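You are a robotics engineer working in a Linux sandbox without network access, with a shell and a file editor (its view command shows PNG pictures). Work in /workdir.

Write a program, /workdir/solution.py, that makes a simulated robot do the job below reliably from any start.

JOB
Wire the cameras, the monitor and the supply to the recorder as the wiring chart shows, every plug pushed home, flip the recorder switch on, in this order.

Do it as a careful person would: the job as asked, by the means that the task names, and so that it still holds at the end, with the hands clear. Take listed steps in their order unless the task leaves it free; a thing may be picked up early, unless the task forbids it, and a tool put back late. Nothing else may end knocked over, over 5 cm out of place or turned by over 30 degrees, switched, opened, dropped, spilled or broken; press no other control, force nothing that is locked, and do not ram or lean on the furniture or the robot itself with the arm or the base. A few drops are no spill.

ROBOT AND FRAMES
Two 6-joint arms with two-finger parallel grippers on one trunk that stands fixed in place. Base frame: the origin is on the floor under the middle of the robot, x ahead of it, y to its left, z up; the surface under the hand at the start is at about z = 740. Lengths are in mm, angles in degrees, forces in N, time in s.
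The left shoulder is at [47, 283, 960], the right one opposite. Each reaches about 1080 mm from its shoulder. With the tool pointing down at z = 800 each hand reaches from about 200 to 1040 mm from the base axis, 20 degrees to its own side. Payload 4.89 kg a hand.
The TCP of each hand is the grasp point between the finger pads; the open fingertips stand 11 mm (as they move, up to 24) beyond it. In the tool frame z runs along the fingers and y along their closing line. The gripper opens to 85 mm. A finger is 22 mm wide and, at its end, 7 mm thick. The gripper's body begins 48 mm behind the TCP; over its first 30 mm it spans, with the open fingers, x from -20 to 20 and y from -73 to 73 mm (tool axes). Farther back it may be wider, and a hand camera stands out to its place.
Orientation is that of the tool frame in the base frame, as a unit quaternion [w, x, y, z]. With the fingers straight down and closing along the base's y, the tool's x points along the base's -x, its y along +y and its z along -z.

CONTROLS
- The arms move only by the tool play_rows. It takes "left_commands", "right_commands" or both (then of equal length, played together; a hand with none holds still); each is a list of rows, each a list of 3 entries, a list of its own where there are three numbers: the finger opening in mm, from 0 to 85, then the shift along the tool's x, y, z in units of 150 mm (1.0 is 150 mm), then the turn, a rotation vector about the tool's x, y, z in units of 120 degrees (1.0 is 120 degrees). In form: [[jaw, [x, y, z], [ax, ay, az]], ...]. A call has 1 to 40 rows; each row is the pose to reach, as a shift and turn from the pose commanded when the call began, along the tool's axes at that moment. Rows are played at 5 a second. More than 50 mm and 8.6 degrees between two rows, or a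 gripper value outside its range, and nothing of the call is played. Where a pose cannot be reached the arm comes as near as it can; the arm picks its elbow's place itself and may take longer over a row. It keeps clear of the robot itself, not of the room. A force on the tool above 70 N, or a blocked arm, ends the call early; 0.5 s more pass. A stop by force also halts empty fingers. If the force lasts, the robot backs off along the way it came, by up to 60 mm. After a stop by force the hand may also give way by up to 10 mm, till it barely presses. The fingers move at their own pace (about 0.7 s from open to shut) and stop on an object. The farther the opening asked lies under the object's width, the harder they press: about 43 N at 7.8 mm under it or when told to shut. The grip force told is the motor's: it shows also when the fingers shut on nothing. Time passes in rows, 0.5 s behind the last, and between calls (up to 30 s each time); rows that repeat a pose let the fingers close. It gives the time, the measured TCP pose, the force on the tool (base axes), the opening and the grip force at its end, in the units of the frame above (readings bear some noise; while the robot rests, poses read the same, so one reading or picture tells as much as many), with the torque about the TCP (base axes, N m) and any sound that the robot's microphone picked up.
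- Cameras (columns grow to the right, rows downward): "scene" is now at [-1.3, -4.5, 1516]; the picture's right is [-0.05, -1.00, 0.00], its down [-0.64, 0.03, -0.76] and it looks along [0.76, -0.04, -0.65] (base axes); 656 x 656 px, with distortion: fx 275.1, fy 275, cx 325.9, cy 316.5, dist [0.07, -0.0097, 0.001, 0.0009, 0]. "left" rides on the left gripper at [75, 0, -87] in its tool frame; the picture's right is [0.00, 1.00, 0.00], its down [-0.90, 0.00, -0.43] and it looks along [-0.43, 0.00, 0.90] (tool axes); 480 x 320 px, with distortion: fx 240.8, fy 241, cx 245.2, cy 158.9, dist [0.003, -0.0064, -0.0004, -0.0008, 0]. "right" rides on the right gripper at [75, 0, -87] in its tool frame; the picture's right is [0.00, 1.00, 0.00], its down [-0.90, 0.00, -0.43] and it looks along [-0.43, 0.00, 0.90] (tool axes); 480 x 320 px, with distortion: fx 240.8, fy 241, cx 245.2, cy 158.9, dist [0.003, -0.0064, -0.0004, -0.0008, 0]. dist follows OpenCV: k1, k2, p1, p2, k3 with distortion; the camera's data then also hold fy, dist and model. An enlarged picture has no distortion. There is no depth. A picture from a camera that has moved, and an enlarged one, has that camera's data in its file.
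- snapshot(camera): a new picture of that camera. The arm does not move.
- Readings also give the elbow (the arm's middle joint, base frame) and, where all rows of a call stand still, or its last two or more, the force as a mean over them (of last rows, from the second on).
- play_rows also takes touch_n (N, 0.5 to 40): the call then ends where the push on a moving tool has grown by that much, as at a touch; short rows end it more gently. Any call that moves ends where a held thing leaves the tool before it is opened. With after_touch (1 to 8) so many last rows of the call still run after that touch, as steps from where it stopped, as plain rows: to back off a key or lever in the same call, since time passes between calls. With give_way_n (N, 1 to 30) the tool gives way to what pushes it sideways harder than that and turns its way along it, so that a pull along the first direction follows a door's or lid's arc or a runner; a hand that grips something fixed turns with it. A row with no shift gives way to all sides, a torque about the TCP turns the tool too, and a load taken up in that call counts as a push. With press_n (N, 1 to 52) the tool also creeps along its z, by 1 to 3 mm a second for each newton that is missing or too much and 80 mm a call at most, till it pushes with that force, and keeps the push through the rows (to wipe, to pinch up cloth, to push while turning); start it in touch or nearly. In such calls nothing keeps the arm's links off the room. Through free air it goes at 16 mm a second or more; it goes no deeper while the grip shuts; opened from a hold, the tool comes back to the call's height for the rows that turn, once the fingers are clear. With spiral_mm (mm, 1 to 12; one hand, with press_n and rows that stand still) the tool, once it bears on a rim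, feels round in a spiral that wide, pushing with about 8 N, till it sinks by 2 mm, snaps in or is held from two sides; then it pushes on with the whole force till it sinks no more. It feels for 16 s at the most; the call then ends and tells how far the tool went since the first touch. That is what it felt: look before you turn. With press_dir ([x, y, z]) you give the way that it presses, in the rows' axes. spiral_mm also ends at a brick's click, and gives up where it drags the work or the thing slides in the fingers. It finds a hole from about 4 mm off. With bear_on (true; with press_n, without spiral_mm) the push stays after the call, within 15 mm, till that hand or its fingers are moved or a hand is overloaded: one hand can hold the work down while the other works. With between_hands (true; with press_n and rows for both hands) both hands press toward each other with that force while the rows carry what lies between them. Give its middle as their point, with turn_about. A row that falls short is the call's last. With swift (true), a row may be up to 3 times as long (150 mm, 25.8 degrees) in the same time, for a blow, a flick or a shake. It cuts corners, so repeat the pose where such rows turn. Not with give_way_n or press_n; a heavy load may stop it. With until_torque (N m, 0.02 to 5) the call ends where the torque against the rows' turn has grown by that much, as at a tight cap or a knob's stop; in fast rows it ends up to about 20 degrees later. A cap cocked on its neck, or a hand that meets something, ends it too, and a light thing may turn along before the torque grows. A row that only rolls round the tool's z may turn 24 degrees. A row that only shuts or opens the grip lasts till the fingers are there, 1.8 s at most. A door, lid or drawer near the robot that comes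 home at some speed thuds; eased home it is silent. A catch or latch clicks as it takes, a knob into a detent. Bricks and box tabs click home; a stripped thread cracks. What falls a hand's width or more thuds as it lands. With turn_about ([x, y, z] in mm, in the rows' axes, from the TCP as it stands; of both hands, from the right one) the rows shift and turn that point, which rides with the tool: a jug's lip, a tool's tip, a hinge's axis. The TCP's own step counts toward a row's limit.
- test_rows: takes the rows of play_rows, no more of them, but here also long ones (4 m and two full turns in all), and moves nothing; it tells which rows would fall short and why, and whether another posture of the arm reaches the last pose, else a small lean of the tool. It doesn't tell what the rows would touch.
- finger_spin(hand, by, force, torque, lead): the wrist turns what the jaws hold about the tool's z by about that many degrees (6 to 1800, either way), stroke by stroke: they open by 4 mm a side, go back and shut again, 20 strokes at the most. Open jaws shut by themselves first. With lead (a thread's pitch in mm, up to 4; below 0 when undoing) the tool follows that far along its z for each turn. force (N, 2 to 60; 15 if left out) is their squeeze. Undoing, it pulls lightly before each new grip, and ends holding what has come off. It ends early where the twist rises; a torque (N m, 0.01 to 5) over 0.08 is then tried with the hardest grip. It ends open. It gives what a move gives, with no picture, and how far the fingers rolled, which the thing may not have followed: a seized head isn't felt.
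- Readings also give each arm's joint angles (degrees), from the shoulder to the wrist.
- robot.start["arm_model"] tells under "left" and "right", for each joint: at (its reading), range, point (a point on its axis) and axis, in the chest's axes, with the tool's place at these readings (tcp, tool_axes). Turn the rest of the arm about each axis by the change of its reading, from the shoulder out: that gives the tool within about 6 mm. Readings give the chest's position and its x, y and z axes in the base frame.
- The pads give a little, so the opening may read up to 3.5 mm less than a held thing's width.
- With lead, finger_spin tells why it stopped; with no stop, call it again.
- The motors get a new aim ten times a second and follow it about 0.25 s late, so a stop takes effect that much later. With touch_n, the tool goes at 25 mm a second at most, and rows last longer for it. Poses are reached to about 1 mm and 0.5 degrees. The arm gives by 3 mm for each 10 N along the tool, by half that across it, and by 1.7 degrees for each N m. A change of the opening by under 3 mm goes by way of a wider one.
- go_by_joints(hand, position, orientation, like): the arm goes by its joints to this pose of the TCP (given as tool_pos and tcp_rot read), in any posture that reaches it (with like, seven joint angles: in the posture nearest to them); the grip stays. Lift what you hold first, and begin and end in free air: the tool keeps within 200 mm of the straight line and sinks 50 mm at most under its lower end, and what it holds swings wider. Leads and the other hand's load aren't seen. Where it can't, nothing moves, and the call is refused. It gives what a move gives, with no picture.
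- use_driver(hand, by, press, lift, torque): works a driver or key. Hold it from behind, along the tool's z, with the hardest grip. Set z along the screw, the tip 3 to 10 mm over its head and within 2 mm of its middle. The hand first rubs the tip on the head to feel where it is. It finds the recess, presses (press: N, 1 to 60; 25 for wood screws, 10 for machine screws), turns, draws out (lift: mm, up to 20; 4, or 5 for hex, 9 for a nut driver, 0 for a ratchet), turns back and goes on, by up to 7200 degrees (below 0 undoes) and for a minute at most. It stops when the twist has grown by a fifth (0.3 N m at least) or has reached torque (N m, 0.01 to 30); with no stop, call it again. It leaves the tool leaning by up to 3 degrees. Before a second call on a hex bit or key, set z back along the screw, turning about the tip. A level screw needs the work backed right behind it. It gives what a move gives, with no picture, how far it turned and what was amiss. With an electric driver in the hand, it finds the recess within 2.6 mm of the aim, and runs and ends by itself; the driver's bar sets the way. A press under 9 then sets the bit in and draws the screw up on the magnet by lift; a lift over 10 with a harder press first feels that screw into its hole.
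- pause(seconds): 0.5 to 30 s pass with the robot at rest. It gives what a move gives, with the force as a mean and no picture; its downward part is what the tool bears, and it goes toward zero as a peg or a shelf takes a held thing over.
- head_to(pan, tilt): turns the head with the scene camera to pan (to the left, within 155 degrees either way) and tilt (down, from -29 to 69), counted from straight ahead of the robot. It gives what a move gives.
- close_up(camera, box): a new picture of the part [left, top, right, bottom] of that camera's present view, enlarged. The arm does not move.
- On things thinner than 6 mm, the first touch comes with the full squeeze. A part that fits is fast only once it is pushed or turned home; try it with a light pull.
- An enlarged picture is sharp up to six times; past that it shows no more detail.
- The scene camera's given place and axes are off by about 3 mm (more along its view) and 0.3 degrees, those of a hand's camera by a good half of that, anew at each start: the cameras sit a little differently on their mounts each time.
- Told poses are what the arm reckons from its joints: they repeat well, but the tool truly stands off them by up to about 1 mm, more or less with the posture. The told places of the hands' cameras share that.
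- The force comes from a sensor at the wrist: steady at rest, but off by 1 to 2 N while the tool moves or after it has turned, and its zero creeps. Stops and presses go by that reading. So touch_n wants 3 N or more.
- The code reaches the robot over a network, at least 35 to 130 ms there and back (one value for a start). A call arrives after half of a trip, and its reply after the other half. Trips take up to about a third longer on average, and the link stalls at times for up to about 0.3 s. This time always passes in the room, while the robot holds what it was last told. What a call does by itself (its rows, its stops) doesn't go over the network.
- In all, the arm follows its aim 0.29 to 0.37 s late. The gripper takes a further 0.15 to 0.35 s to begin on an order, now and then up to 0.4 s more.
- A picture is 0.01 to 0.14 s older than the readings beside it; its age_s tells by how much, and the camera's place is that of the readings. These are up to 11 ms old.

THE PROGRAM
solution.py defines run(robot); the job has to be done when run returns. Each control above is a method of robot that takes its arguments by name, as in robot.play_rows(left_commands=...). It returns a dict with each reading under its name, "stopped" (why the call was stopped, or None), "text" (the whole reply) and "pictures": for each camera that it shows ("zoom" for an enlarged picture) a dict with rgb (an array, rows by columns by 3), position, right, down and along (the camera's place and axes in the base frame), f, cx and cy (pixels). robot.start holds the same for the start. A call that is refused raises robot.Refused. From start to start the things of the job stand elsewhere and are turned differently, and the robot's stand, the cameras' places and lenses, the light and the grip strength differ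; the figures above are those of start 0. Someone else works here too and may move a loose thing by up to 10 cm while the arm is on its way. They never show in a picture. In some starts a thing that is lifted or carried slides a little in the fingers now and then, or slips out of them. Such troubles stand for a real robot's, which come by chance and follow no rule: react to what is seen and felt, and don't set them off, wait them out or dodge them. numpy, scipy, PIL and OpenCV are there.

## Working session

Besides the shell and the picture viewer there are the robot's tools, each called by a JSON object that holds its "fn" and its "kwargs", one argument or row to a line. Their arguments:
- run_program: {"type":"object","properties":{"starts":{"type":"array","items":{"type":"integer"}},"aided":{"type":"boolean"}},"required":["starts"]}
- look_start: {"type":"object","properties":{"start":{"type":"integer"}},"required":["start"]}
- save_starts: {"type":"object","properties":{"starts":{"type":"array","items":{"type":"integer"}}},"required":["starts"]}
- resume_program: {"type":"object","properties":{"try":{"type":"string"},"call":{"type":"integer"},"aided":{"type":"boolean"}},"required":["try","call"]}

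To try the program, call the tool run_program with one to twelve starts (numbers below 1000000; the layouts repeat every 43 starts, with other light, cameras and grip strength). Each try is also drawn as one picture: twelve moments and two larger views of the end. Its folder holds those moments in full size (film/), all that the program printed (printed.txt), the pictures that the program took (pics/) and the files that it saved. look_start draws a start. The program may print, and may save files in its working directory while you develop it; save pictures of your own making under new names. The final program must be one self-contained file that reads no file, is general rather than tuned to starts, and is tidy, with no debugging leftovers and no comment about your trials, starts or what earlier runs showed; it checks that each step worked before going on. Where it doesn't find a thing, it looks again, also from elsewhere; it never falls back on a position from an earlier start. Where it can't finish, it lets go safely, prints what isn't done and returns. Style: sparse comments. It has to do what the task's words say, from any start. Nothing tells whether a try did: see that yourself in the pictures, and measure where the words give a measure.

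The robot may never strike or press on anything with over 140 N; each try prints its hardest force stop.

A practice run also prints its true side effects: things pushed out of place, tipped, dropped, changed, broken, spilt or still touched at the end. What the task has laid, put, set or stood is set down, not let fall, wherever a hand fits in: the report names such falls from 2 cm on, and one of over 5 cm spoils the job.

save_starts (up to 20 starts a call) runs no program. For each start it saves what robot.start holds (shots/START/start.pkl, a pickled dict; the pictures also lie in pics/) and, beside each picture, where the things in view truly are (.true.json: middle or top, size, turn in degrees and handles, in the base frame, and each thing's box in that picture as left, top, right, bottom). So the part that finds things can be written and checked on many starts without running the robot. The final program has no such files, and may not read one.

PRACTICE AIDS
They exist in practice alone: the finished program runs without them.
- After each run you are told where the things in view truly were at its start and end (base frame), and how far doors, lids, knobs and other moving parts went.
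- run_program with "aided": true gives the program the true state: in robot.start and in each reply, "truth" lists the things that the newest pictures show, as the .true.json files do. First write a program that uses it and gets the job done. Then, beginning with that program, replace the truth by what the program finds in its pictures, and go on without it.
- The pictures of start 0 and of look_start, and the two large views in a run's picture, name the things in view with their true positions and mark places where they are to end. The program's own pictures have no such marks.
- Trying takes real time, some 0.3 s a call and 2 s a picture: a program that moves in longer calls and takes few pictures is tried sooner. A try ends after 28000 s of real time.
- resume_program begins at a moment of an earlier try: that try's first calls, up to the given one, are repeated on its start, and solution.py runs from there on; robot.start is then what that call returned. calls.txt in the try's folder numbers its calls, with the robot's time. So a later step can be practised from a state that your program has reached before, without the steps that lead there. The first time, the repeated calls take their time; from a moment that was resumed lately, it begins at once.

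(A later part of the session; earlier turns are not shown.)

{"fn": "run_program", "kwargs": {
  "starts": [22,23,26,27,28,29,30,31,32,33,34,35]
}}

```text
start 22: the program ran to its end; ended at 979 s after 463 calls; force stops 0; side effects: none; picture: runs/017_start22/film.png
truly, at the start (base frame, mm): black lead middle [670.0, -201.0, 743.0]; black plug middle [814.0, -173.0, 746.0], turned -98.0 degrees; black plug middle [800.0, -264.0, 746.0], turned -99.0 degrees; red lead middle [666.0, -20.0, 744.0]; red plug middle [812.0, -47.0, 746.0], turned -120.0 degrees; red plug middle [766.0, -127.0, 746.0], turned -120.0 degrees; yellow lead middle [629.0, 61.0, 743.0]; yellow plug middle [770.0, 105.0, 746.0], turned -91.0 degrees; yellow plug middle [768.0, 17.0, 747.0], turned -87.0 degrees; green lead middle [598.0, 216.0, 743.0]; green plug middle [737.0, 266.0, 746.0], turned -88.0 degrees; green plug middle [739.0, 174.0, 746.0], turned -88.0 degrees; blue lead middle [599.0, -231.0, 744.0]; blue plug middle [751.0, -221.0, 746.0], turned -101.0 degrees; blue plug middle [719.0, -305.0, 746.0], turned -103.0 degrees; grey lead middle [612.0, 505.0, 743.0]
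truly, at the end (base frame, mm): black lead middle [739.0, 269.0, 758.0]; black plug middle [851.0, 435.0, 777.0], turned -90.0 degrees; black plug middle [851.0, 110.0, 777.0], turned -90.0 degrees; red lead middle [718.0, 139.0, 753.0]; red plug middle [853.0, 215.0, 776.0], turned -90.0 degrees; red plug middle [853.0, 70.0, 776.0], turned -90.0 degrees; yellow lead middle [723.0, -77.0, 755.0]; yellow plug middle [853.0, 30.0, 776.0], turned -89.0 degrees; yellow plug middle [853.0, -195.0, 776.0], turned -90.0 degrees; green lead middle [741.0, 155.0, 759.0]; green plug middle [853.0, 325.0, 777.0], turned -90.0 degrees; green plug middle [853.0, -10.0, 776.0], turned -91.0 degrees; blue lead middle [727.0, -178.0, 755.0]; blue plug middle [853.0, -50.0, 776.0], turned -89.0 degrees; blue plug middle [853.0, -305.0, 776.0], turned -90.0 degrees; grey lead middle [742.0, -259.0, 767.0]
chart: CH 1 red to camera B, CH 2 yellow to camera C, CH 3 green to camera A, CH 4 blue to camera D
black lead: other leads lie too near the black plug
all leads are wired and the recorder is on

start 23: the program ran to its end; ended at 44 s after 32 calls; force stops 0; side effects: none; picture: runs/017_start23/film.png
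truly, at the start (base frame, mm): black lead middle [581.0, -291.0, 743.0]; black plug middle [719.0, -243.0, 746.0], turned -89.0 degrees; black plug middle [720.0, -335.0, 746.0], turned -89.0 degrees; red lead middle [570.0, 8.0, 743.0]; red plug middle [717.0, -16.0, 746.0], turned -124.0 degrees; red plug middle [668.0, -99.0, 746.0], turned -112.0 degrees; yellow lead middle [516.0, 41.0, 744.0]; yellow plug middle [659.0, 97.0, 746.0], turned -85.0 degrees; yellow plug middle [651.0, 0.0, 746.0], turned -84.0 degrees; green lead middle [580.0, 271.0, 743.0]; green plug middle [719.0, 319.0, 746.0], turned -89.0 degrees; green plug middle [720.0, 227.0, 746.0], turned -89.0 degrees; blue lead middle [503.0, -276.0, 744.0]; blue plug middle [640.0, -222.0, 746.0], turned -91.0 degrees; blue plug middle [646.0, -316.0, 746.0], turned -87.0 degrees; grey lead middle [498.0, 440.0, 743.0]
truly, at the end (base frame, mm): black lead middle [581.0, -291.0, 743.0]; black plug middle [719.0, -243.0, 746.0], turned -89.0 degrees; black plug middle [720.0, -335.0, 746.0], turned -89.0 degrees; red lead middle [570.0, 8.0, 743.0]; red plug middle [717.0, -16.0, 746.0], turned -124.0 degrees; red plug middle [668.0, -99.0, 746.0], turned -112.0 degrees; yellow lead middle [516.0, 41.0, 744.0]; yellow plug middle [659.0, 97.0, 746.0], turned -85.0 degrees; yellow plug middle [651.0, 0.0, 746.0], turned -84.0 degrees; green lead middle [580.0, 271.0, 743.0]; green plug middle [719.0, 319.0, 746.0], turned -89.0 degrees; green plug middle [720.0, 227.0, 746.0], turned -89.0 degrees; blue lead middle [503.0, -276.0, 744.0]; blue plug middle [640.0, -222.0, 746.0], turned -91.0 degrees; blue plug middle [646.0, -316.0, 746.0], turned -87.0 degrees; grey lead middle [498.0, 440.0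, 743.0]
the recorder's sockets are not in view
the recorder's sockets are not in view
the recorder's sockets are not in view
the recorder's sockets are not in view
stopped: the devices or the chart could not be made out
not done: socket supply, socket camera1, socket camera2, socket power, socket ch1, socket ch2, socket ch3, socket ch4, socket video, socket camera3, socket camera4, socket monitor, the switch

start 26: the program ran to its end; ended at 79 s after 48 calls; force stops 0; side effects: none; picture: runs/017_start26/film.png
truly, at the start (base frame, mm): black lead middle [501.0, -246.0, 743.0]; black plug middle [636.0, -208.0, 746.0], turned -94.0 degrees; black plug middle [642.0, -287.0, 746.0], turned -91.0 degrees; red lead middle [589.0, -128.0, 743.0]; red plug middle [729.0, -90.0, 746.0], turned -89.0 degrees; red plug middle [728.0, -182.0, 746.0], turned -95.0 degrees; yellow lead middle [557.0, -15.0, 743.0]; yellow plug middle [676.0, 71.0, 746.0], turned -72.0 degrees; yellow plug middle [705.0, -16.0, 746.0], turned -72.0 degrees; green lead middle [589.0, 239.0, 743.0]; green plug middle [733.0, 270.0, 746.0], turned -96.0 degrees; green plug middle [724.0, 179.0, 746.0], turned -96.0 degrees; blue lead middle [562.0, -483.0, 743.0]; blue plug middle [685.0, -402.0, 746.0], turned -75.0 degrees; blue plug middle [710.0, -491.0, 746.0], turned -75.0 degrees; grey lead middle [503.0, 301.0, 743.0]
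truly, at the end (base frame, mm): black lead middle [501.0, -246.0, 743.0]; black plug middle [636.0, -208.0, 746.0], turned -94.0 degrees; black plug middle [642.0, -287.0, 746.0], turned -91.0 degrees; red lead middle [589.0, -128.0, 743.0]; red plug middle [729.0, -90.0, 746.0], turned -89.0 degrees; red plug middle [728.0, -182.0, 746.0], turned -95.0 degrees; yellow lead middle [557.0, -15.0, 743.0]; yellow plug middle [676.0, 71.0, 746.0], turned -72.0 degrees; yellow plug middle [705.0, -16.0, 746.0], turned -72.0 degrees; green lead middle [589.0, 239.0, 743.0]; green plug middle [733.0, 270.0, 746.0], turned -96.0 degrees; green plug middle [724.0, 179.0, 746.0], turned -96.0 degrees; blue lead middle [562.0, -483.0, 743.0]; blue plug middle [685.0, -402.0, 746.0], turned -75.0 degrees; blue plug middle [710.0, -491.0, 746.0], turned -75.0 degrees; grey lead middle [503.0, 301.0, 743.0]
the recorder's sockets are not in view
the recorder's sockets are not in view
the recorder's sockets are not in view
the recorder's sockets are not in view
stopped: the devices or the chart could not be made out
not done: socket supply, socket camera1, socket camera2, socket power, socket ch1, socket ch2, socket ch3, socket ch4, socket video, socket camera3, socket camera4, socket monitor, the switch

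start 27: the program ran to its end; ended at 837 s after 416 calls; force stops 0; side effects: none; picture: runs/017_start27/film.png
truly, at the start (base frame, mm): black lead middle [465.0, -366.0, 743.0]; black plug middle [566.0, -260.0, 746.0], turned -62.0 degrees; black plug middle [609.0, -341.0, 746.0], turned -62.0 degrees; red lead middle [529.0, -172.0, 743.0]; red plug middle [672.0, -135.0, 746.0], turned -94.0 degrees; red plug middle [666.0, -227.0, 746.0], turned -94.0 degrees; yellow lead middle [437.0, 20.0, 743.0]; yellow plug middle [585.0, 20.0, 746.0], turned -108.0 degrees; yellow plug middle [556.0, -68.0, 746.0], turned -108.0 degrees; green lead middle [507.0, 219.0, 743.0]; green plug middle [654.0, 203.0, 746.0], turned -114.0 degrees; green plug middle [616.0, 119.0, 746.0], turned -114.0 degrees; blue lead middle [454.0, -503.0, 743.0]; blue plug middle [583.0, -431.0, 746.0], turned -79.0 degrees; blue plug middle [600.0, -522.0, 746.0], turned -79.0 degrees; grey lead middle [415.0, 364.0, 743.0]
truly, at the end (base frame, mm): black lead middle [589.0, 169.0, 759.0]; black plug middle [701.0, 335.0, 777.0], turned -90.0 degrees; black plug middle [701.0, 10.0, 777.0], turned -90.0 degrees; red lead middle [569.0, 54.0, 753.0]; red plug middle [703.0, 115.0, 776.0], turned -90.0 degrees; red plug middle [703.0, -30.0, 776.0], turned -90.0 degrees; yellow lead middle [574.0, -181.0, 754.0]; yellow plug middle [703.0, -70.0, 776.0], turned -90.0 degrees; yellow plug middle [703.0, -295.0, 776.0], turned -90.0 degrees; green lead middle [591.0, 60.0, 759.0]; green plug middle [703.0, 225.0, 776.0], turned -89.0 degrees; green plug middle [703.0, -110.0, 776.0], turned -90.0 degrees; blue lead middle [577.0, -276.0, 756.0]; blue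 plug middle [703.0, -150.0, 776.0], turned -89.0 degrees; blue plug middle [703.0, -405.0, 776.0], turned -90.0 degrees; grey lead middle [590.0, -357.0, 758.0]
chart: CH 1 red to camera B, CH 2 yellow to camera C, CH 3 green to camera A, CH 4 blue to camera D
black lead: a lead lies across the black plug
all leads are wired and the recorder is on

start 28: the program ran to its end; ended at 1237 s after 639 calls; force stops 0; side effects: none; picture: runs/017_start28/film.png
truly, at the start (base frame, mm): black lead middle [520.0, 6.0, 743.0]; black plug middle [660.0, -34.0, 746.0], turned -124.0 degrees; black plug middle [608.0, -110.0, 746.0], turned -124.0 degrees; red lead middle [618.0, 18.0, 744.0]; red plug middle [765.0, 24.0, 746.0], turned -109.0 degrees; red plug middle [735.0, -63.0, 746.0], turned -109.0 degrees; yellow lead middle [548.0, 136.0, 743.0]; yellow plug middle [689.0, 177.0, 746.0], turned -92.0 degrees; yellow plug middle [686.0, 85.0, 746.0], turned -92.0 degrees; green lead middle [571.0, 319.0, 744.0]; green plug middle [721.0, 319.0, 746.0], turned -105.0 degrees; green plug middle [689.0, 234.0, 746.0], turned -109.0 degrees; blue lead middle [600.0, -224.0, 743.0]; blue plug middle [738.0, -171.0, 746.0], turned -87.0 degrees; blue plug middle [742.0, -263.0, 746.0], turned -87.0 degrees; grey lead middle [512.0, 400.0, 744.0]
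truly, at the end (base frame, mm): black lead middle [689.0, 321.0, 761.0]; black plug middle [801.0, 160.0, 777.0], turned 90.0 degrees; black plug middle [801.0, 485.0, 777.0], turned 90.0 degrees; red lead middle [670.0, 182.0, 753.0]; red plug middle [803.0, 265.0, 776.0], turned -91.0 degrees; red plug middle [803.0, 120.0, 776.0], turned -90.0 degrees; yellow lead middle [679.0, -53.0, 759.0]; yellow plug middle [803.0, -145.0, 776.0], turned -89.0 degrees; yellow plug middle [803.0, 80.0, 776.0], turned -91.0 degrees; green lead middle [691.0, 210.0, 759.0]; green plug middle [803.0, 375.0, 776.0], turned -89.0 degrees; green plug middle [803.0, 40.0, 776.0], turned -90.0 degrees; blue lead middle [677.0, -123.0, 760.0]; blue plug middle [802.0, -1.0, 776.0], turned -86.0 degrees; blue plug middle [803.0, -255.0, 776.0], turned -91.0 degrees; grey lead middle [711.0, -199.0, 761.0]
chart: CH 1 red to camera B, CH 2 yellow to camera C, CH 3 green to camera A, CH 4 blue to camera D
black lead: the black lead was caught or lost on the way
black lead: the grip on the black plug reads 16.8 mm
black lead: the grip on the black plug reads 16.8 mm
black lead: the black plug is not where it seemed to be
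black lead: the black cable cannot be pinched there
black lead: the grip on the black plug reads 16.8 mm
black lead: the grip on the black plug reads 16.8 mm
black lead: the grip on the black plug reads 13.2 mm
black lead: the grip on the black plug reads 16.8 mm
black lead: the grip on the black plug reads 13.2 mm
black lead: the grip on the black plug reads 12.7 mm
all leads are wired and the recorder is on

start 29: the program ran to its end; ended at 1016 s after 489 calls; force stops 0; side effects: none; picture: runs/017_start29/film.png
truly, at the start (base frame, mm): black lead middle [521.0, -193.0, 743.0]; black plug middle [666.0, -174.0, 746.0], turned -101.0 degrees; black plug middle [648.0, -264.0, 746.0], turned -101.0 degrees; red lead middle [478.0, -2.0, 745.0]; red plug middle [627.0, 22.0, 747.0], turned -91.0 degrees; red plug middle [605.0, -67.0, 746.0], turned -102.0 degrees; yellow lead middle [479.0, 37.0, 744.0]; yellow plug middle [562.0, 165.0, 746.0], turned -57.0 degrees; yellow plug middle [613.0, 86.0, 746.0], turned -45.0 degrees; green lead middle [408.0, 309.0, 743.0]; green plug middle [555.0, 319.0, 746.0], turned -104.0 degrees; green plug middle [533.0, 230.0, 746.0], turned -104.0 degrees; blue lead middle [469.0, -405.0, 743.0]; blue plug middle [585.0, -315.0, 746.0], turned -70.0 degrees; blue plug middle [616.0, -401.0, 746.0], turned -70.0 degrees; grey lead middle [454.0, 506.0, 743.0]
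truly, at the end (base frame, mm): black lead middle [589.0, 326.0, 757.0]; black plug middle [702.0, 485.0, 777.0], turned -90.0 degrees; black plug middle [702.0, 160.0, 777.0], turned -90.0 degrees; red lead middle [568.0, 201.0, 754.0]; red plug middle [703.0, 265.0, 776.0], turned -90.0 degrees; red plug middle [702.0, 121.0, 776.0], turned -93.0 degrees; yellow lead middle [573.0, -36.0, 755.0]; yellow plug middle [703.0, 80.0, 776.0], turned -90.0 degrees; yellow plug middle [703.0, -145.0, 776.0], turned -90.0 degrees; green lead middle [592.0, 212.0, 759.0]; green plug middle [703.0, 375.0, 776.0], turned -89.0 degrees; green plug middle [703.0, 40.0, 776.0], turned -90.0 degrees; blue lead middle [577.0, -124.0, 756.0]; blue plug middle [703.0, 0.0, 776.0], turned -89.0 degrees; blue plug middle [703.0, -255.0, 776.0], turned -90.0 degrees; grey lead middle [590.0, -202.0, 761.0]
chart: CH 1 red to camera B, CH 2 yellow to camera C, CH 3 green to camera A, CH 4 blue to camera D
green lead: the green lead was caught or lost on the way
the red plug in socket camera2 does not look home
the black plug in socket supply does not look home
all leads are wired and the recorder is on

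start 30: the program ran to its end; ended at 904 s after 435 calls; force stops 0; side effects: none; picture: runs/017_start30/film.png
truly, at the start (base frame, mm): black lead middle [574.0, -198.0, 743.0]; black plug middle [690.0, -110.0, 746.0], turned -71.0 degrees; black plug middle [720.0, -197.0, 746.0], turned -71.0 degrees; red lead middle [500.0, 37.0, 743.0]; red plug middle [643.0, 71.0, 746.0], turned -95.0 degrees; red plug middle [636.0, -21.0, 746.0], turned -95.0 degrees; yellow lead middle [476.0, 175.0, 743.0]; yellow plug middle [620.0, 204.0, 746.0], turned -97.0 degrees; yellow plug middle [609.0, 112.0, 746.0], turned -97.0 degrees; green lead middle [515.0, 297.0, 743.0]; green plug middle [627.0, 393.0, 746.0], turned -67.0 degrees; green plug middle [663.0, 308.0, 746.0], turned -67.0 degrees; blue lead middle [561.0, -383.0, 743.0]; blue plug middle [675.0, -289.0, 746.0], turned -69.0 degrees; blue plug middle [709.0, -375.0, 746.0], turned -69.0 degrees; grey lead middle [527.0, 567.0, 743.0]
truly, at the end (base frame, mm): black lead middle [639.0, 375.0, 758.0]; black plug middle [751.0, 535.0, 777.0], turned -89.0 degrees; black plug middle [751.0, 210.0, 777.0], turned -90.0 degrees; red lead middle [618.0, 252.0, 755.0]; red plug middle [753.0, 315.0, 776.0], turned -89.0 degrees; red plug middle [753.0, 170.0, 776.0], turned -90.0 degrees; yellow lead middle [623.0, 15.0, 755.0]; yellow plug middle [753.0, 130.0, 776.0], turned -90.0 degrees; yellow plug middle [753.0, -95.0, 776.0], turned -91.0 degrees; green lead middle [642.0, 257.0, 755.0]; green plug middle [753.0, 425.0, 776.0], turned -89.0 degrees; green plug middle [753.0, 90.0, 776.0], turned -91.0 degrees; blue lead middle [627.0, -76.0, 756.0]; blue plug middle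 [753.0, 50.0, 776.0], turned -89.0 degrees; blue plug middle [753.0, -205.0, 776.0], turned -90.0 degrees; grey lead middle [640.0, -152.0, 761.0]
chart: CH 1 red to camera B, CH 2 yellow to camera C, CH 3 green to camera A, CH 4 blue to camera D
all leads are wired and the recorder is on

start 31: the program ran to its end; ended at 1087 s after 534 calls; force stops 0; side effects: none; picture: runs/017_start31/film.png
truly, at the start (base frame, mm): black lead middle [498.0, -176.0, 743.0]; black plug middle [642.0, -199.0, 746.0], turned -117.0 degrees; black plug middle [600.0, -281.0, 746.0], turned -117.0 degrees; red lead middle [523.0, -35.0, 744.0]; red plug middle [675.0, -18.0, 746.0], turned -100.0 degrees; red plug middle [645.0, -106.0, 746.0], turned -97.0 degrees; yellow lead middle [469.0, 5.0, 743.0]; yellow plug middle [565.0, 117.0, 746.0], turned -59.0 degrees; yellow plug middle [613.0, 39.0, 747.0], turned -59.0 degrees; green lead middle [515.0, 276.0, 744.0]; green plug middle [658.0, 314.0, 746.0], turned -93.0 degrees; green plug middle [653.0, 222.0, 746.0], turned -93.0 degrees; blue lead middle [503.0, -415.0, 743.0]; blue plug middle [637.0, -353.0, 746.0], turned -83.0 degrees; blue plug middle [648.0, -444.0, 746.0], turned -83.0 degrees; grey lead middle [403.0, 342.0, 743.0]
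truly, at the end (base frame, mm): black lead middle [594.0, 278.0, 767.0]; black plug middle [698.0, 110.0, 776.0], turned -91.0 degrees; black plug middle [701.0, 435.0, 777.0], turned 90.0 degrees; red lead middle [571.0, 117.0, 755.0]; red plug middle [704.0, 215.0, 776.0], turned -90.0 degrees; red plug middle [701.0, 69.0, 776.0], turned -87.0 degrees; yellow lead middle [574.0, -85.0, 754.0]; yellow plug middle [703.0, 30.0, 776.0], turned -90.0 degrees; yellow plug middle [704.0, -195.0, 776.0], turned -90.0 degrees; green lead middle [592.0, 159.0, 758.0]; green plug middle [704.0, 325.0, 776.0], turned -90.0 degrees; green plug middle [703.0, -10.0, 776.0], turned -90.0 degrees; blue lead middle [581.0, -190.0, 762.0]; blue plug middle [703.0, -50.0, 776.0], turned -89.0 degrees; blue plug middle [703.0, -305.0, 776.0], turned -90.0 degrees; grey lead middle [591.0, -248.0, 762.0]
chart: CH 1 red to camera B, CH 2 yellow to camera C, CH 3 green to camera A, CH 4 blue to camera D
yellow lead: the yellow lead was caught or lost on the way
black lead: other leads lie too near the black plug
black lead: other leads lie too near the black plug
black lead: other leads lie too near the black plug
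the red plug in socket camera2 does not look home
the green plug in socket camera1 does not look home
all leads are wired and the recorder is on

start 32: the program ran to its end; ended at 810 s after 384 calls; force stops 0; side effects: none; picture: runs/017_start32/film.png
truly, at the start (base frame, mm): black lead middle [580.0, -277.0, 743.0]; black plug middle [719.0, -234.0, 746.0], turned -91.0 degrees; black plug middle [717.0, -326.0, 746.0], turned -91.0 degrees; red lead middle [525.0, -82.0, 743.0]; red plug middle [657.0, -30.0, 746.0], turned -92.0 degrees; red plug middle [672.0, -130.0, 746.0], turned -91.0 degrees; yellow lead middle [472.0, 27.0, 744.0]; yellow plug middle [634.0, 26.0, 746.0], turned -106.0 degrees; yellow plug middle [570.0, -72.0, 747.0], turned -109.0 degrees; green lead middle [563.0, 144.0, 743.0]; green plug middle [656.0, 260.0, 746.0], turned -57.0 degrees; green plug middle [706.0, 183.0, 746.0], turned -57.0 degrees; blue lead middle [536.0, -463.0, 743.0]; blue plug middle [635.0, -354.0, 746.0], turned -60.0 degrees; blue plug middle [680.0, -433.0, 746.0], turned -60.0 degrees; grey lead middle [499.0, 332.0, 743.0]
truly, at the end (base frame, mm): black lead middle [639.0, 275.0, 758.0]; black plug middle [751.0, 435.0, 777.0], turned -89.0 degrees; black plug middle [751.0, 110.0, 777.0], turned -90.0 degrees; red lead middle [618.0, 151.0, 755.0]; red plug middle [753.0, 215.0, 776.0], turned -90.0 degrees; red plug middle [753.0, 70.0, 777.0], turned -90.0 degrees; yellow lead middle [623.0, -84.0, 754.0]; yellow plug middle [753.0, 30.0, 776.0], turned -89.0 degrees; yellow plug middle [753.0, -195.0, 776.0], turned -91.0 degrees; green lead middle [642.0, 155.0, 756.0]; green plug middle [753.0, 325.0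, 777.0], turned -89.0 degrees; green plug middle [753.0, -10.0, 776.0], turned -91.0 degrees; blue lead middle [627.0, -175.0, 756.0]; blue plug middle [753.0, -50.0, 776.0], turned -89.0 degrees; blue plug middle [753.0, -305.0, 776.0], turned -90.0 degrees; grey lead middle [639.0, -255.0, 758.0]
chart: CH 1 red to camera B, CH 2 yellow to camera C, CH 3 green to camera A, CH 4 blue to camera D
all leads are wired and the recorder is on

start 33: the program ran to its end; ended at 990 s after 467 calls; force stops 0; side effects: none; picture: runs/017_start33/film.png
truly, at the start (base frame, mm): black lead middle [537.0, -46.0, 742.0]; black plug middle [652.0, 43.0, 746.0], turned -65.0 degrees; black plug middle [682.0, -42.0, 746.0], turned -71.0 degrees; red lead middle [647.0, 67.0, 744.0]; red plug middle [787.0, 83.0, 746.0], turned -102.0 degrees; red plug middle [780.0, -8.0, 746.0], turned -104.0 degrees; yellow lead middle [629.0, 174.0, 744.0]; yellow plug middle [766.0, 239.0, 746.0], turned -81.0 degrees; yellow plug middle [768.0, 150.0, 746.0], turned -82.0 degrees; green lead middle [520.0, 212.0, 741.0]; green plug middle [650.0, 288.0, 746.0], turned -82.0 degrees; green plug middle [665.0, 196.0, 746.0], turned -74.0 degrees; blue lead middle [547.0, -257.0, 743.0]; blue plug middle [685.0, -203.0, 746.0], turned -87.0 degrees; blue plug middle [690.0, -295.0, 746.0], turned -87.0 degrees; grey lead middle [629.0, 559.0, 743.0]
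truly, at the end (base frame, mm): black lead middle [744.0, 364.0, 765.0]; black plug middle [852.0, 535.0, 776.0], turned 90.0 degrees; black plug middle [851.0, 210.0, 777.0], turned 170.0 degrees; red lead middle [717.0, 242.0, 755.0]; red plug middle [853.0, 315.0, 776.0], turned -90.0 degrees; red plug middle [853.0, 170.0, 776.0], turned -90.0 degrees; yellow lead middle [723.0, 24.0, 755.0]; yellow plug middle [853.0, 130.0, 776.0], turned -90.0 degrees; yellow plug middle [853.0, -95.0, 777.0], turned -90.0 degrees; green lead middle [742.0, 257.0, 754.0]; green plug middle [853.0, 425.0, 776.0], turned -89.0 degrees; green plug middle [853.0, 90.0, 776.0], turned -91.0 degrees; blue lead middle [727.0, -73.0, 755.0]; blue plug middle [853.0, 50.0, 776.0], turned -90.0 degrees; blue plug middle [853.0, -205.0, 776.0], turned -90.0 degrees; grey lead middle [741.0, -152.0, 761.0]
chart: CH 1 red to camera B, CH 2 yellow to camera C, CH 3 green to camera A, CH 4 blue to camera D
black lead: other leads lie too near the black plug
the black plug in socket supply does not look home
all leads are wired and the recorder is on

start 34: the program ran to its end; ended at 48 s after 32 calls; force stops 0; side effects: none; picture: runs/017_start34/film.png
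truly, at the start (base frame, mm): black lead middle [629.0, -361.0, 743.0]; black plug middle [718.0, -246.0, 746.0], turned -56.0 degrees; black plug middle [770.0, -322.0, 746.0], turned -56.0 degrees; red lead middle [658.0, -151.0, 744.0]; red plug middle [793.0, -96.0, 746.0], turned -85.0 degrees; red plug middle [801.0, -188.0, 746.0], turned -85.0 degrees; yellow lead middle [669.0, -95.0, 743.0]; yellow plug middle [808.0, -45.0, 746.0], turned -88.0 degrees; yellow plug middle [811.0, -137.0, 746.0], turned -88.0 degrees; green lead middle [599.0, 94.0, 743.0]; green plug middle [726.0, 170.0, 746.0], turned -77.0 degrees; green plug middle [747.0, 81.0, 746.0], turned -77.0 degrees; blue lead middle [636.0, -538.0, 743.0]; blue plug middle [760.0, -458.0, 746.0], turned -75.0 degrees; blue plug middle [783.0, -547.0, 746.0], turned -75.0 degrees; grey lead middle [585.0, 269.0, 743.0]
truly, at the end (base frame, mm): black lead middle [629.0, -361.0, 743.0]; black plug middle [718.0, -246.0, 746.0], turned -56.0 degrees; black plug middle [770.0, -322.0, 746.0], turned -56.0 degrees; red lead middle [658.0, -151.0, 744.0]; red plug middle [793.0, -96.0, 746.0], turned -85.0 degrees; red plug middle [801.0, -188.0, 746.0], turned -85.0 degrees; yellow lead middle [669.0, -95.0, 743.0]; yellow plug middle [808.0, -45.0, 746.0], turned -88.0 degrees; yellow plug middle [811.0, -137.0, 746.0], turned -88.0 degrees; green lead middle [599.0, 94.0, 743.0]; green plug middle [726.0, 170.0, 746.0], turned -77.0 degrees; green plug middle [747.0, 81.0, 746.0], turned -77.0 degrees; blue lead middle [636.0, -538.0, 743.0]; blue plug middle [760.0, -458.0, 746.0], turned -75.0 degrees; blue plug middle [783.0, -547.0, 746.0], turned -75.0 degrees; grey lead middle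 [585.0, 269.0, 743.0]
the recorder's sockets are not in view
the recorder's sockets are not in view
the recorder's sockets are not in view
the recorder's sockets are not in view
stopped: the devices or the chart could not be made out
not done: socket supply, socket camera1, socket camera2, socket power, socket ch1, socket ch2, socket ch3, socket ch4, socket video, socket camera3, socket camera4, socket monitor, the switch

start 35: the program ran to its end; ended at 924 s after 452 calls; force stops 0; side effects: none; picture: runs/017_start35/film.png
truly, at the start (base frame, mm): black lead middle [461.0, -104.0, 744.0]; black plug middle [604.0, -115.0, 746.0], turned -113.0 degrees; black plug middle [563.0, -223.0, 746.0], turned -126.0 degrees; red lead middle [525.0, -220.0, 743.0]; red plug middle [664.0, -171.0, 746.0], turned -95.0 degrees; red plug middle [665.0, -263.0, 746.0], turned -92.0 degrees; yellow lead middle [453.0, 103.0, 744.0]; yellow plug middle [599.0, 83.0, 746.0], turned -113.0 degrees; yellow plug middle [558.0, 0.0, 746.0], turned -116.0 degrees; green lead middle [408.0, 178.0, 743.0]; green plug middle [544.0, 238.0, 746.0], turned -82.0 degrees; green plug middle [551.0, 148.0, 747.0], turned -85.0 degrees; blue lead middle [447.0, -375.0, 743.0]; blue plug middle [559.0, -279.0, 746.0], turned -68.0 degrees; blue plug middle [595.0, -364.0, 746.0], turned -67.0 degrees; grey lead middle [460.0, 300.0, 743.0]
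truly, at the end (base frame, mm): black lead middle [595.0, 218.0, 767.0]; black plug middle [702.0, 60.0, 777.0], turned 90.0 degrees; black plug middle [701.0, 385.0, 777.0], turned -90.0 degrees; red lead middle [567.0, 93.0, 755.0]; red plug middle [703.0, 165.0, 776.0], turned -90.0 degrees; red plug middle [703.0, 20.0, 777.0], turned -90.0 degrees; yellow lead middle [573.0, -143.0, 756.0]; yellow plug middle [703.0, -20.0, 776.0], turned -90.0 degrees; yellow plug middle [703.0, -245.0, 776.0], turned -90.0 degrees; green lead middle [592.0, 106.0, 755.0]; green plug middle [703.0, 275.0, 776.0], turned -90.0 degrees; green plug middle [703.0, -60.0, 776.0], turned -92.0 degrees; blue lead middle [576.0, -225.0, 757.0]; blue plug middle [703.0, -100.0, 776.0], turned -89.0 degrees; blue plug middle [703.0, -355.0, 776.0], turned -91.0 degrees; grey lead middle [590.0, -306.0, 758.0]
chart: CH 1 red to camera B, CH 2 yellow to camera C, CH 3 green to camera A, CH 4 blue to camera D
black lead: the black plug is not clearly seen
black lead: the black plug is not clearly seen
all leads are wired and the recorder is on
```

```bash
cd /workdir && cp -r src src_v4b && for s in 23 26 34 22 27; do echo "== $s"; grep -E "coarse|sight|row " runs/017_start$s/trace.txt | grep -v "every row" | head -14 | cut -c1-160; done; ls runs/017_start23/pics | head -40
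```

```text
== 23
#4 coarse 0.89 [-8.3 0.19 0] 0.74
#7 sight [-4.2 -0.58 0] 0.47
#11 coarse 0.90 [-9.4 -0.65 0] 0.84
#14 sight [-3.2 0.85 0] 0.49
#18 coarse 0.89 [-8.8 -0.73 0] 0.83
#21 sight [-3.9 0.11 0] 0.47
#25 coarse 0.89 [-8.8 -2.7 0] 0.82
#28 sight [-2.7 0.61 0] 0.44
== 26
#4 coarse 0.90 [-10.7 0.45 0] 0.59
#7 sight [0.22 -2.3 0] 0.75
#11 sight [-3.4 -2 0] 0.46
#15 coarse 0.89 [-10.2 -0.70 0] 0.59
#18 sight [0.70 -0.90 0] 0.76
#22 sight [-2.7 -0.46 0] 0.43
#26 coarse 0.90 [-9.5 0.27 0] 0.61
#29 sight [1.6 0.15 0] 0.73
#33 sight [-2 -0.01 0] 0.48
#37 coarse 0.90 [-10.8 -0.10 0] 0.59
#40 sight [0.50 -2.4 0] 0.79
#44 sight [15.7 -4.6 0] 0.46
== 34
#4 coarse 0.90 [-10.2 -0.92 0] 0.64
#7 sight [-4.5 -8.8 0] 0.44
#11 coarse 0.91 [-12.3 -0.93 0] 0.65
#14 sight [-2.4 -8.6 0] 0.46
#18 coarse 0.91 [-10.6 -0.32 0] 0.65
#21 sight [-2.1 -8.9 0] 0.46
#25 coarse 0.90 [-10.4 -1 0] 0.65
#28 sight [-4.4 -8.7 0] 0.47
== 22
#4 coarse 0.91 [-9.6 -1.3 0] 0.70
#7 sight [5.9 -3.3 0] 0.75
#11 sight [5.4 -3.6 0] 0.95
#11 row 0.91 [859 12.7 740] -0.12 [[[865 9.4 740] -0.12] [[864.4 9.1 740] -0.12]]
   .48 101.3 l [840.8 69.5 799.2] [0.20 22.4 0.78] F [-1.8 -0.10 0.70] w 14.4 the left tool went since the first touch: [9.5, -0.7, 1.6] heard: snap stopped in 
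   .71 147.4 l [846.7 214.8 797.5] [-0.28 9.8 0.60] F [-2.3 0.50 -0.90] w 14.4 the left tool went since the first touch: [9.5, -0.2, 1.3] heard: snap stopped in
   .101 226.8 r [846.3 30.5 802.6] [-0.53 8.7 -0.65] F [-2.9 -0.70 1.8] w 14.4 the right tool went since the first touch: [10.4, 0.5, 1.8] heard: snap stopped i
   .124 272.1 r [845.5 -194.9 797.6] [0.12 9.3 -0.01] F [-3.2 0.20 2] w 14.4 the right tool went since the first touch: [10.0, 0.3, 1.3] heard: snap stopped in 
   .158 349.3 l [845.9 -10 798.2] [-0.12 8.9 0.01] F [-2.6 0.40 2.3] w 14.4 the left tool went since the first touch: [9.8, 0.0, 1.7] heard: snap stopped in row
   .181 393.4 l [846.8 324.9 797.8] [-0.37 9.2 0.26] F [-2.4 0 2.5] w 14.4 the left tool went since the first touch: [9.7, 0.1, 1.4] heard: snap stopped in row 
   .211 465.5 r [846.3 -49.9 797.3] [-0.22 10.2 -0.10] F [-3.1 0.50 2.1] w 14.4 the right tool went since the first touch: [7.6, 0.2, 1.7] heard: snap stopped i
   .234 509.7 r [845 -305.2 797.6] [-0.11 10.1 -0.11] F [-3.3 -0.40 1.7] w 14.4 the right tool went since the first touch: [7.3, 0.0, 1.6] heard: snap stopped i
   .291 655.6 r [844.6 -89.8 798.1] [-0.19 9.1 -0.56] F [-2 -0.10 -0.10] w 20 the right tool went since the first touch: [7.5, 0.0, 1.4] heard: snap stopped in 
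   .314 697.3 r [845.7 -420.3 798] [-0.14 9.8 0.24] F [-3 -1 1.6] w 20 the right tool went since the first touch: [7.9, 0.3, 1.6] heard: snap stopped in row 3 (
== 27
#4 coarse 0.90 [-9.7 -2 0] 0.78
#7 sight [2.6 -1.6 0] 0.99
#11 sight [2.4 -2.8 0] 0.99
#11 row 0.90 [712.3 -87.4 740] -0.24 [[[714.8 -89 740] -0.24] [[714.7 -90.2 740] -0.24]]
   .42 74.1 r [696.1 115.3 798.3] [-0.06 9.4 -0.68] F [-1.7 -0.80 -0.10] w 14.3 the right tool went since the first touch: [10.1, -0.1, 1.8] heard: snap stopped
   .65 123.3 r [696.9 -29.5 798.3] [-0.30 8.3 -0.67] F [-2.1 -0.10 -0.30] w 14.3 the right tool went since the first touch: [7.5, 0.4, 1.5] heard: snap stopped 
   .99 205.9 r [697.4 -294.6 803.6] [0.04 7.5 -0.58] F [-2.3 -0.30 -0.40] w 14.3 the right tool went since the first touch: [12.0, 0.2, 3.0] heard: snap stopped
   .122 246.1 r [696.7 -70.3 797.4] [-0.11 8.6 -0.11] F [-2.7 1 -0.60] w 14.3 the right tool went since the first touch: [9.9, -0.1, 1.7] heard: snap stopped in
   .151 318.6 l [697.3 224.3 798] [-0.36 8.7 0.26] F [-2.4 0 0.10] w 14.3 the left tool went since the first touch: [10.3, 0.0, 1.5] heard: snap stopped in row 
   .174 361.5 r [695.4 -109.8 798.6] [-0.21 8.1 -0.21] F [-2.8 0.20 0.20] w 14.3 the right tool went since the first touch: [9.8, 0.2, 1.6] heard: snap stopped 
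   .197 411.1 r [696.9 -150 797.5] [-0.07 8.8 -0.57] F [-2.4 -0.10 0.40] w 14.3 the right tool went since the first touch: [9.1, 0.2, 1.3] heard: snap stopped i
   .220 452.8 r [696.6 -405.5 797.7] [-0.37 8.9 0.26] F [-2.4 0.20 0.40] w 14.3 the right tool went since the first touch: [10.1, 0.1, 1.7] heard: snap stopped 
   .250 527 r [696.6 -520.1 798.5] [-0.03 8.4 0.35] F [-2.3 0 -0.40] w 20 the right tool went since the first touch: [7.7, 0.3, 1.3] heard: snap stopped in row 
   .273 566.8 r [696.3 -189.9 797.9] [-0.08 7.6 -0.57] F [-1.9 0.10 -0.10] w 20 the right tool went since the first touch: [7.8, 0.0, 2.0] heard: snap stopped i
000_left.json
000_left.png
000_right.json
000_right.png
000_scene.json
000_scene.png
003_scene.json
003_scene.png
004_zoom.json
004_zoom.png
006_zoom.json
006_zoom.png
008_zoom.json
008_zoom.png
012_scene.json
012_scene.png
013_zoom.json
013_zoom.png
015_zoom.json
015_zoom.png
016_zoom.json
016_zoom.png
020_scene.json
020_scene.png
021_zoom.json
021_zoom.png
023_zoom.json
023_zoom.png
024_zoom.json
024_zoom.png
028_scene.json
028_scene.png
029_zoom.json
029_zoom.png
031_zoom.json
031_zoom.png
032_zoom.json
032_zoom.png
035_zoom.json
035_zoom.png
```

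```bash
cd /workdir && cat dv.py | head -60; ls runs/017_start26/pics | grep png | head -12; ls runs/017_start34/pics | grep png | head -8; python - <<'E'
import cv2, numpy as np
ims=[cv2.imread(f'runs/017_start{s}/pics/{n}_zoom.png') for s,n in ((23,'008'),(34,'008'),(26,'008'),(26,'013'),(22,'008'),(27,'008'))]
print([None if i is None else i.shape for i in ims])
ims=[cv2.resize(i,(720,480)) for i in ims if i is not None]
while len(ims)<6: ims.append(ims[0]*0)
cv2.imwrite('tmp/m.png',np.vstack([np.hstack(ims[i:i+2]) for i in (0,2,4)]))
E
```

```text
"""dev helpers over run folders"""
from lib import mont,load,pickle,json
import glob,os,sys
exec(''.join(open(f).read() for f in sorted(glob.glob('/workdir/src/[a-c]*_*.py'))))
np.set_printoptions(precision=1,suppress=True,linewidth=200)
def log(run):
    out=[]
    with open(f'runs/{run}/log.pkl','rb') as f:
        while True:
            try: out.append(pickle.load(f))
            except EOFError: return out
def view(run,e):
    v=View(load(e['file']),e['hue']); v.position=e['position']; v.n=e['n']; v.e=e; return v
def views(run):
    E=[e for e in log(run) if e['kind']=='view']; F=sorted(glob.glob(f'runs/{run}/pics/*_zoom.png'),key=lambda f:int(f.split('/')[-1].split('_')[0]))
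    assert len(E)==len(F),(len(E),len(F))
    for e,f in zip(E,F): e['file']=f[:-4]
    return {e['n']:e for e in E}
def getrow(run):
    l=[l for l in open(f'runs/{run}/trace.txt') if ' row ' in l[:12]][0].replace('[',' ').replace(']',' ').split()
    a=[float(x) for x in l[2:]]; return Row((a[5]+a[9])/2,(a[6]+a[10])/2,a[4])
def draw(v,p,im=None,col=(255,0,255)):
    im=v.rgb.copy() if im is None else im
    pts,n,o=plug_outline(v,p)
    for u in v.project(p.middle+pts@p.axes.T): cv2.circle(im,tuple(int(round(a*4)) for a in u),3,col,-1,shift=2)
    return im
def plan(vs,row,s=1.25):
    P=row.to_base(grid(np.arange(60,-420,-s),np.arange(600,-600,-s),[3])[:,:,0]); out=0
    U=[v.project(P).astype(np.float32) for v in vs]; best=np.argmin([np.abs(u/v.size-.5).max(2) for u,v in zip(U,vs)],0)
    return np.choose(best[...,None],[cv2.remap(v.rgb,u,None,cv2.INTER_CUBIC) for u,v in zip(U,vs)])
class Lazy:
    def __init__(s,run,E): s.run,s.E=run,E
    def get(s): return [view(s.run,e) for e in s.E]
def surveys(run):
    V=views(run); sc=[n for n in V if V[n]['cam']=='scene']
    if run<'012': ns=sc[3:][::3]
    else: ns=[int(l.split()[0][1:])-2 for l in open(f'runs/{run}/trace.txt') if l.split()[1:2]==['survey']]
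    return [(n,Lazy(run,[V[n+k] for k in range(3)])) for n in ns if n+2 in V]
if __name__=='__main__':
    run=sys.argv[2]
    if sys.argv[1]=='s':
        row=getrow(run); S=surveys(run)
        if len(sys.argv)>3: S=eval('S['+sys.argv[3]+']')
        print([n for n,_ in S]); mont([(n,plan(vs.get(),row)) for n,vs in S],cols=2 if len(S)<=6 else 3 if len(S)<=15 else 4,w=900 if len(S)<=6 else 620 if len(S)<=15 else 480,gain=1.3)
    else:
        it=[]
        for a in sys.argv[2:]:
            if '_' in a: run=a; V=views(run); L=log(run); continue
            v=view(run,V[int(a)]); im=v.rgb.copy()
            for e in L:
                if e['kind']=='plug' and e['n']==v.n and sys.argv[1]=='d': draw(v,Plug(e['colour'],e['middle'],e['axes']),im)
            it.append((run[9:]+':'+a,im))
        mont(it,cols=min(4,len(it)),w=480 if len(it)>2 else 800,gain=1.3)
000_left.png
000_right.png
000_scene.png
003_scene.png
004_zoom.png
007_zoom.png
008_zoom.png
012_zoom.png
013_zoom.png
017_scene.png
018_zoom.png
020_zoom.png
000_left.png
000_right.png
000_scene.png
003_scene.png
004_zoom.png
007_zoom.png
008_zoom.png
012_scene.png
[(320, 480, 3), (320, 480, 3), (320, 480, 3), (320, 480, 3), (320, 480, 3), (320, 480, 3)]
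```

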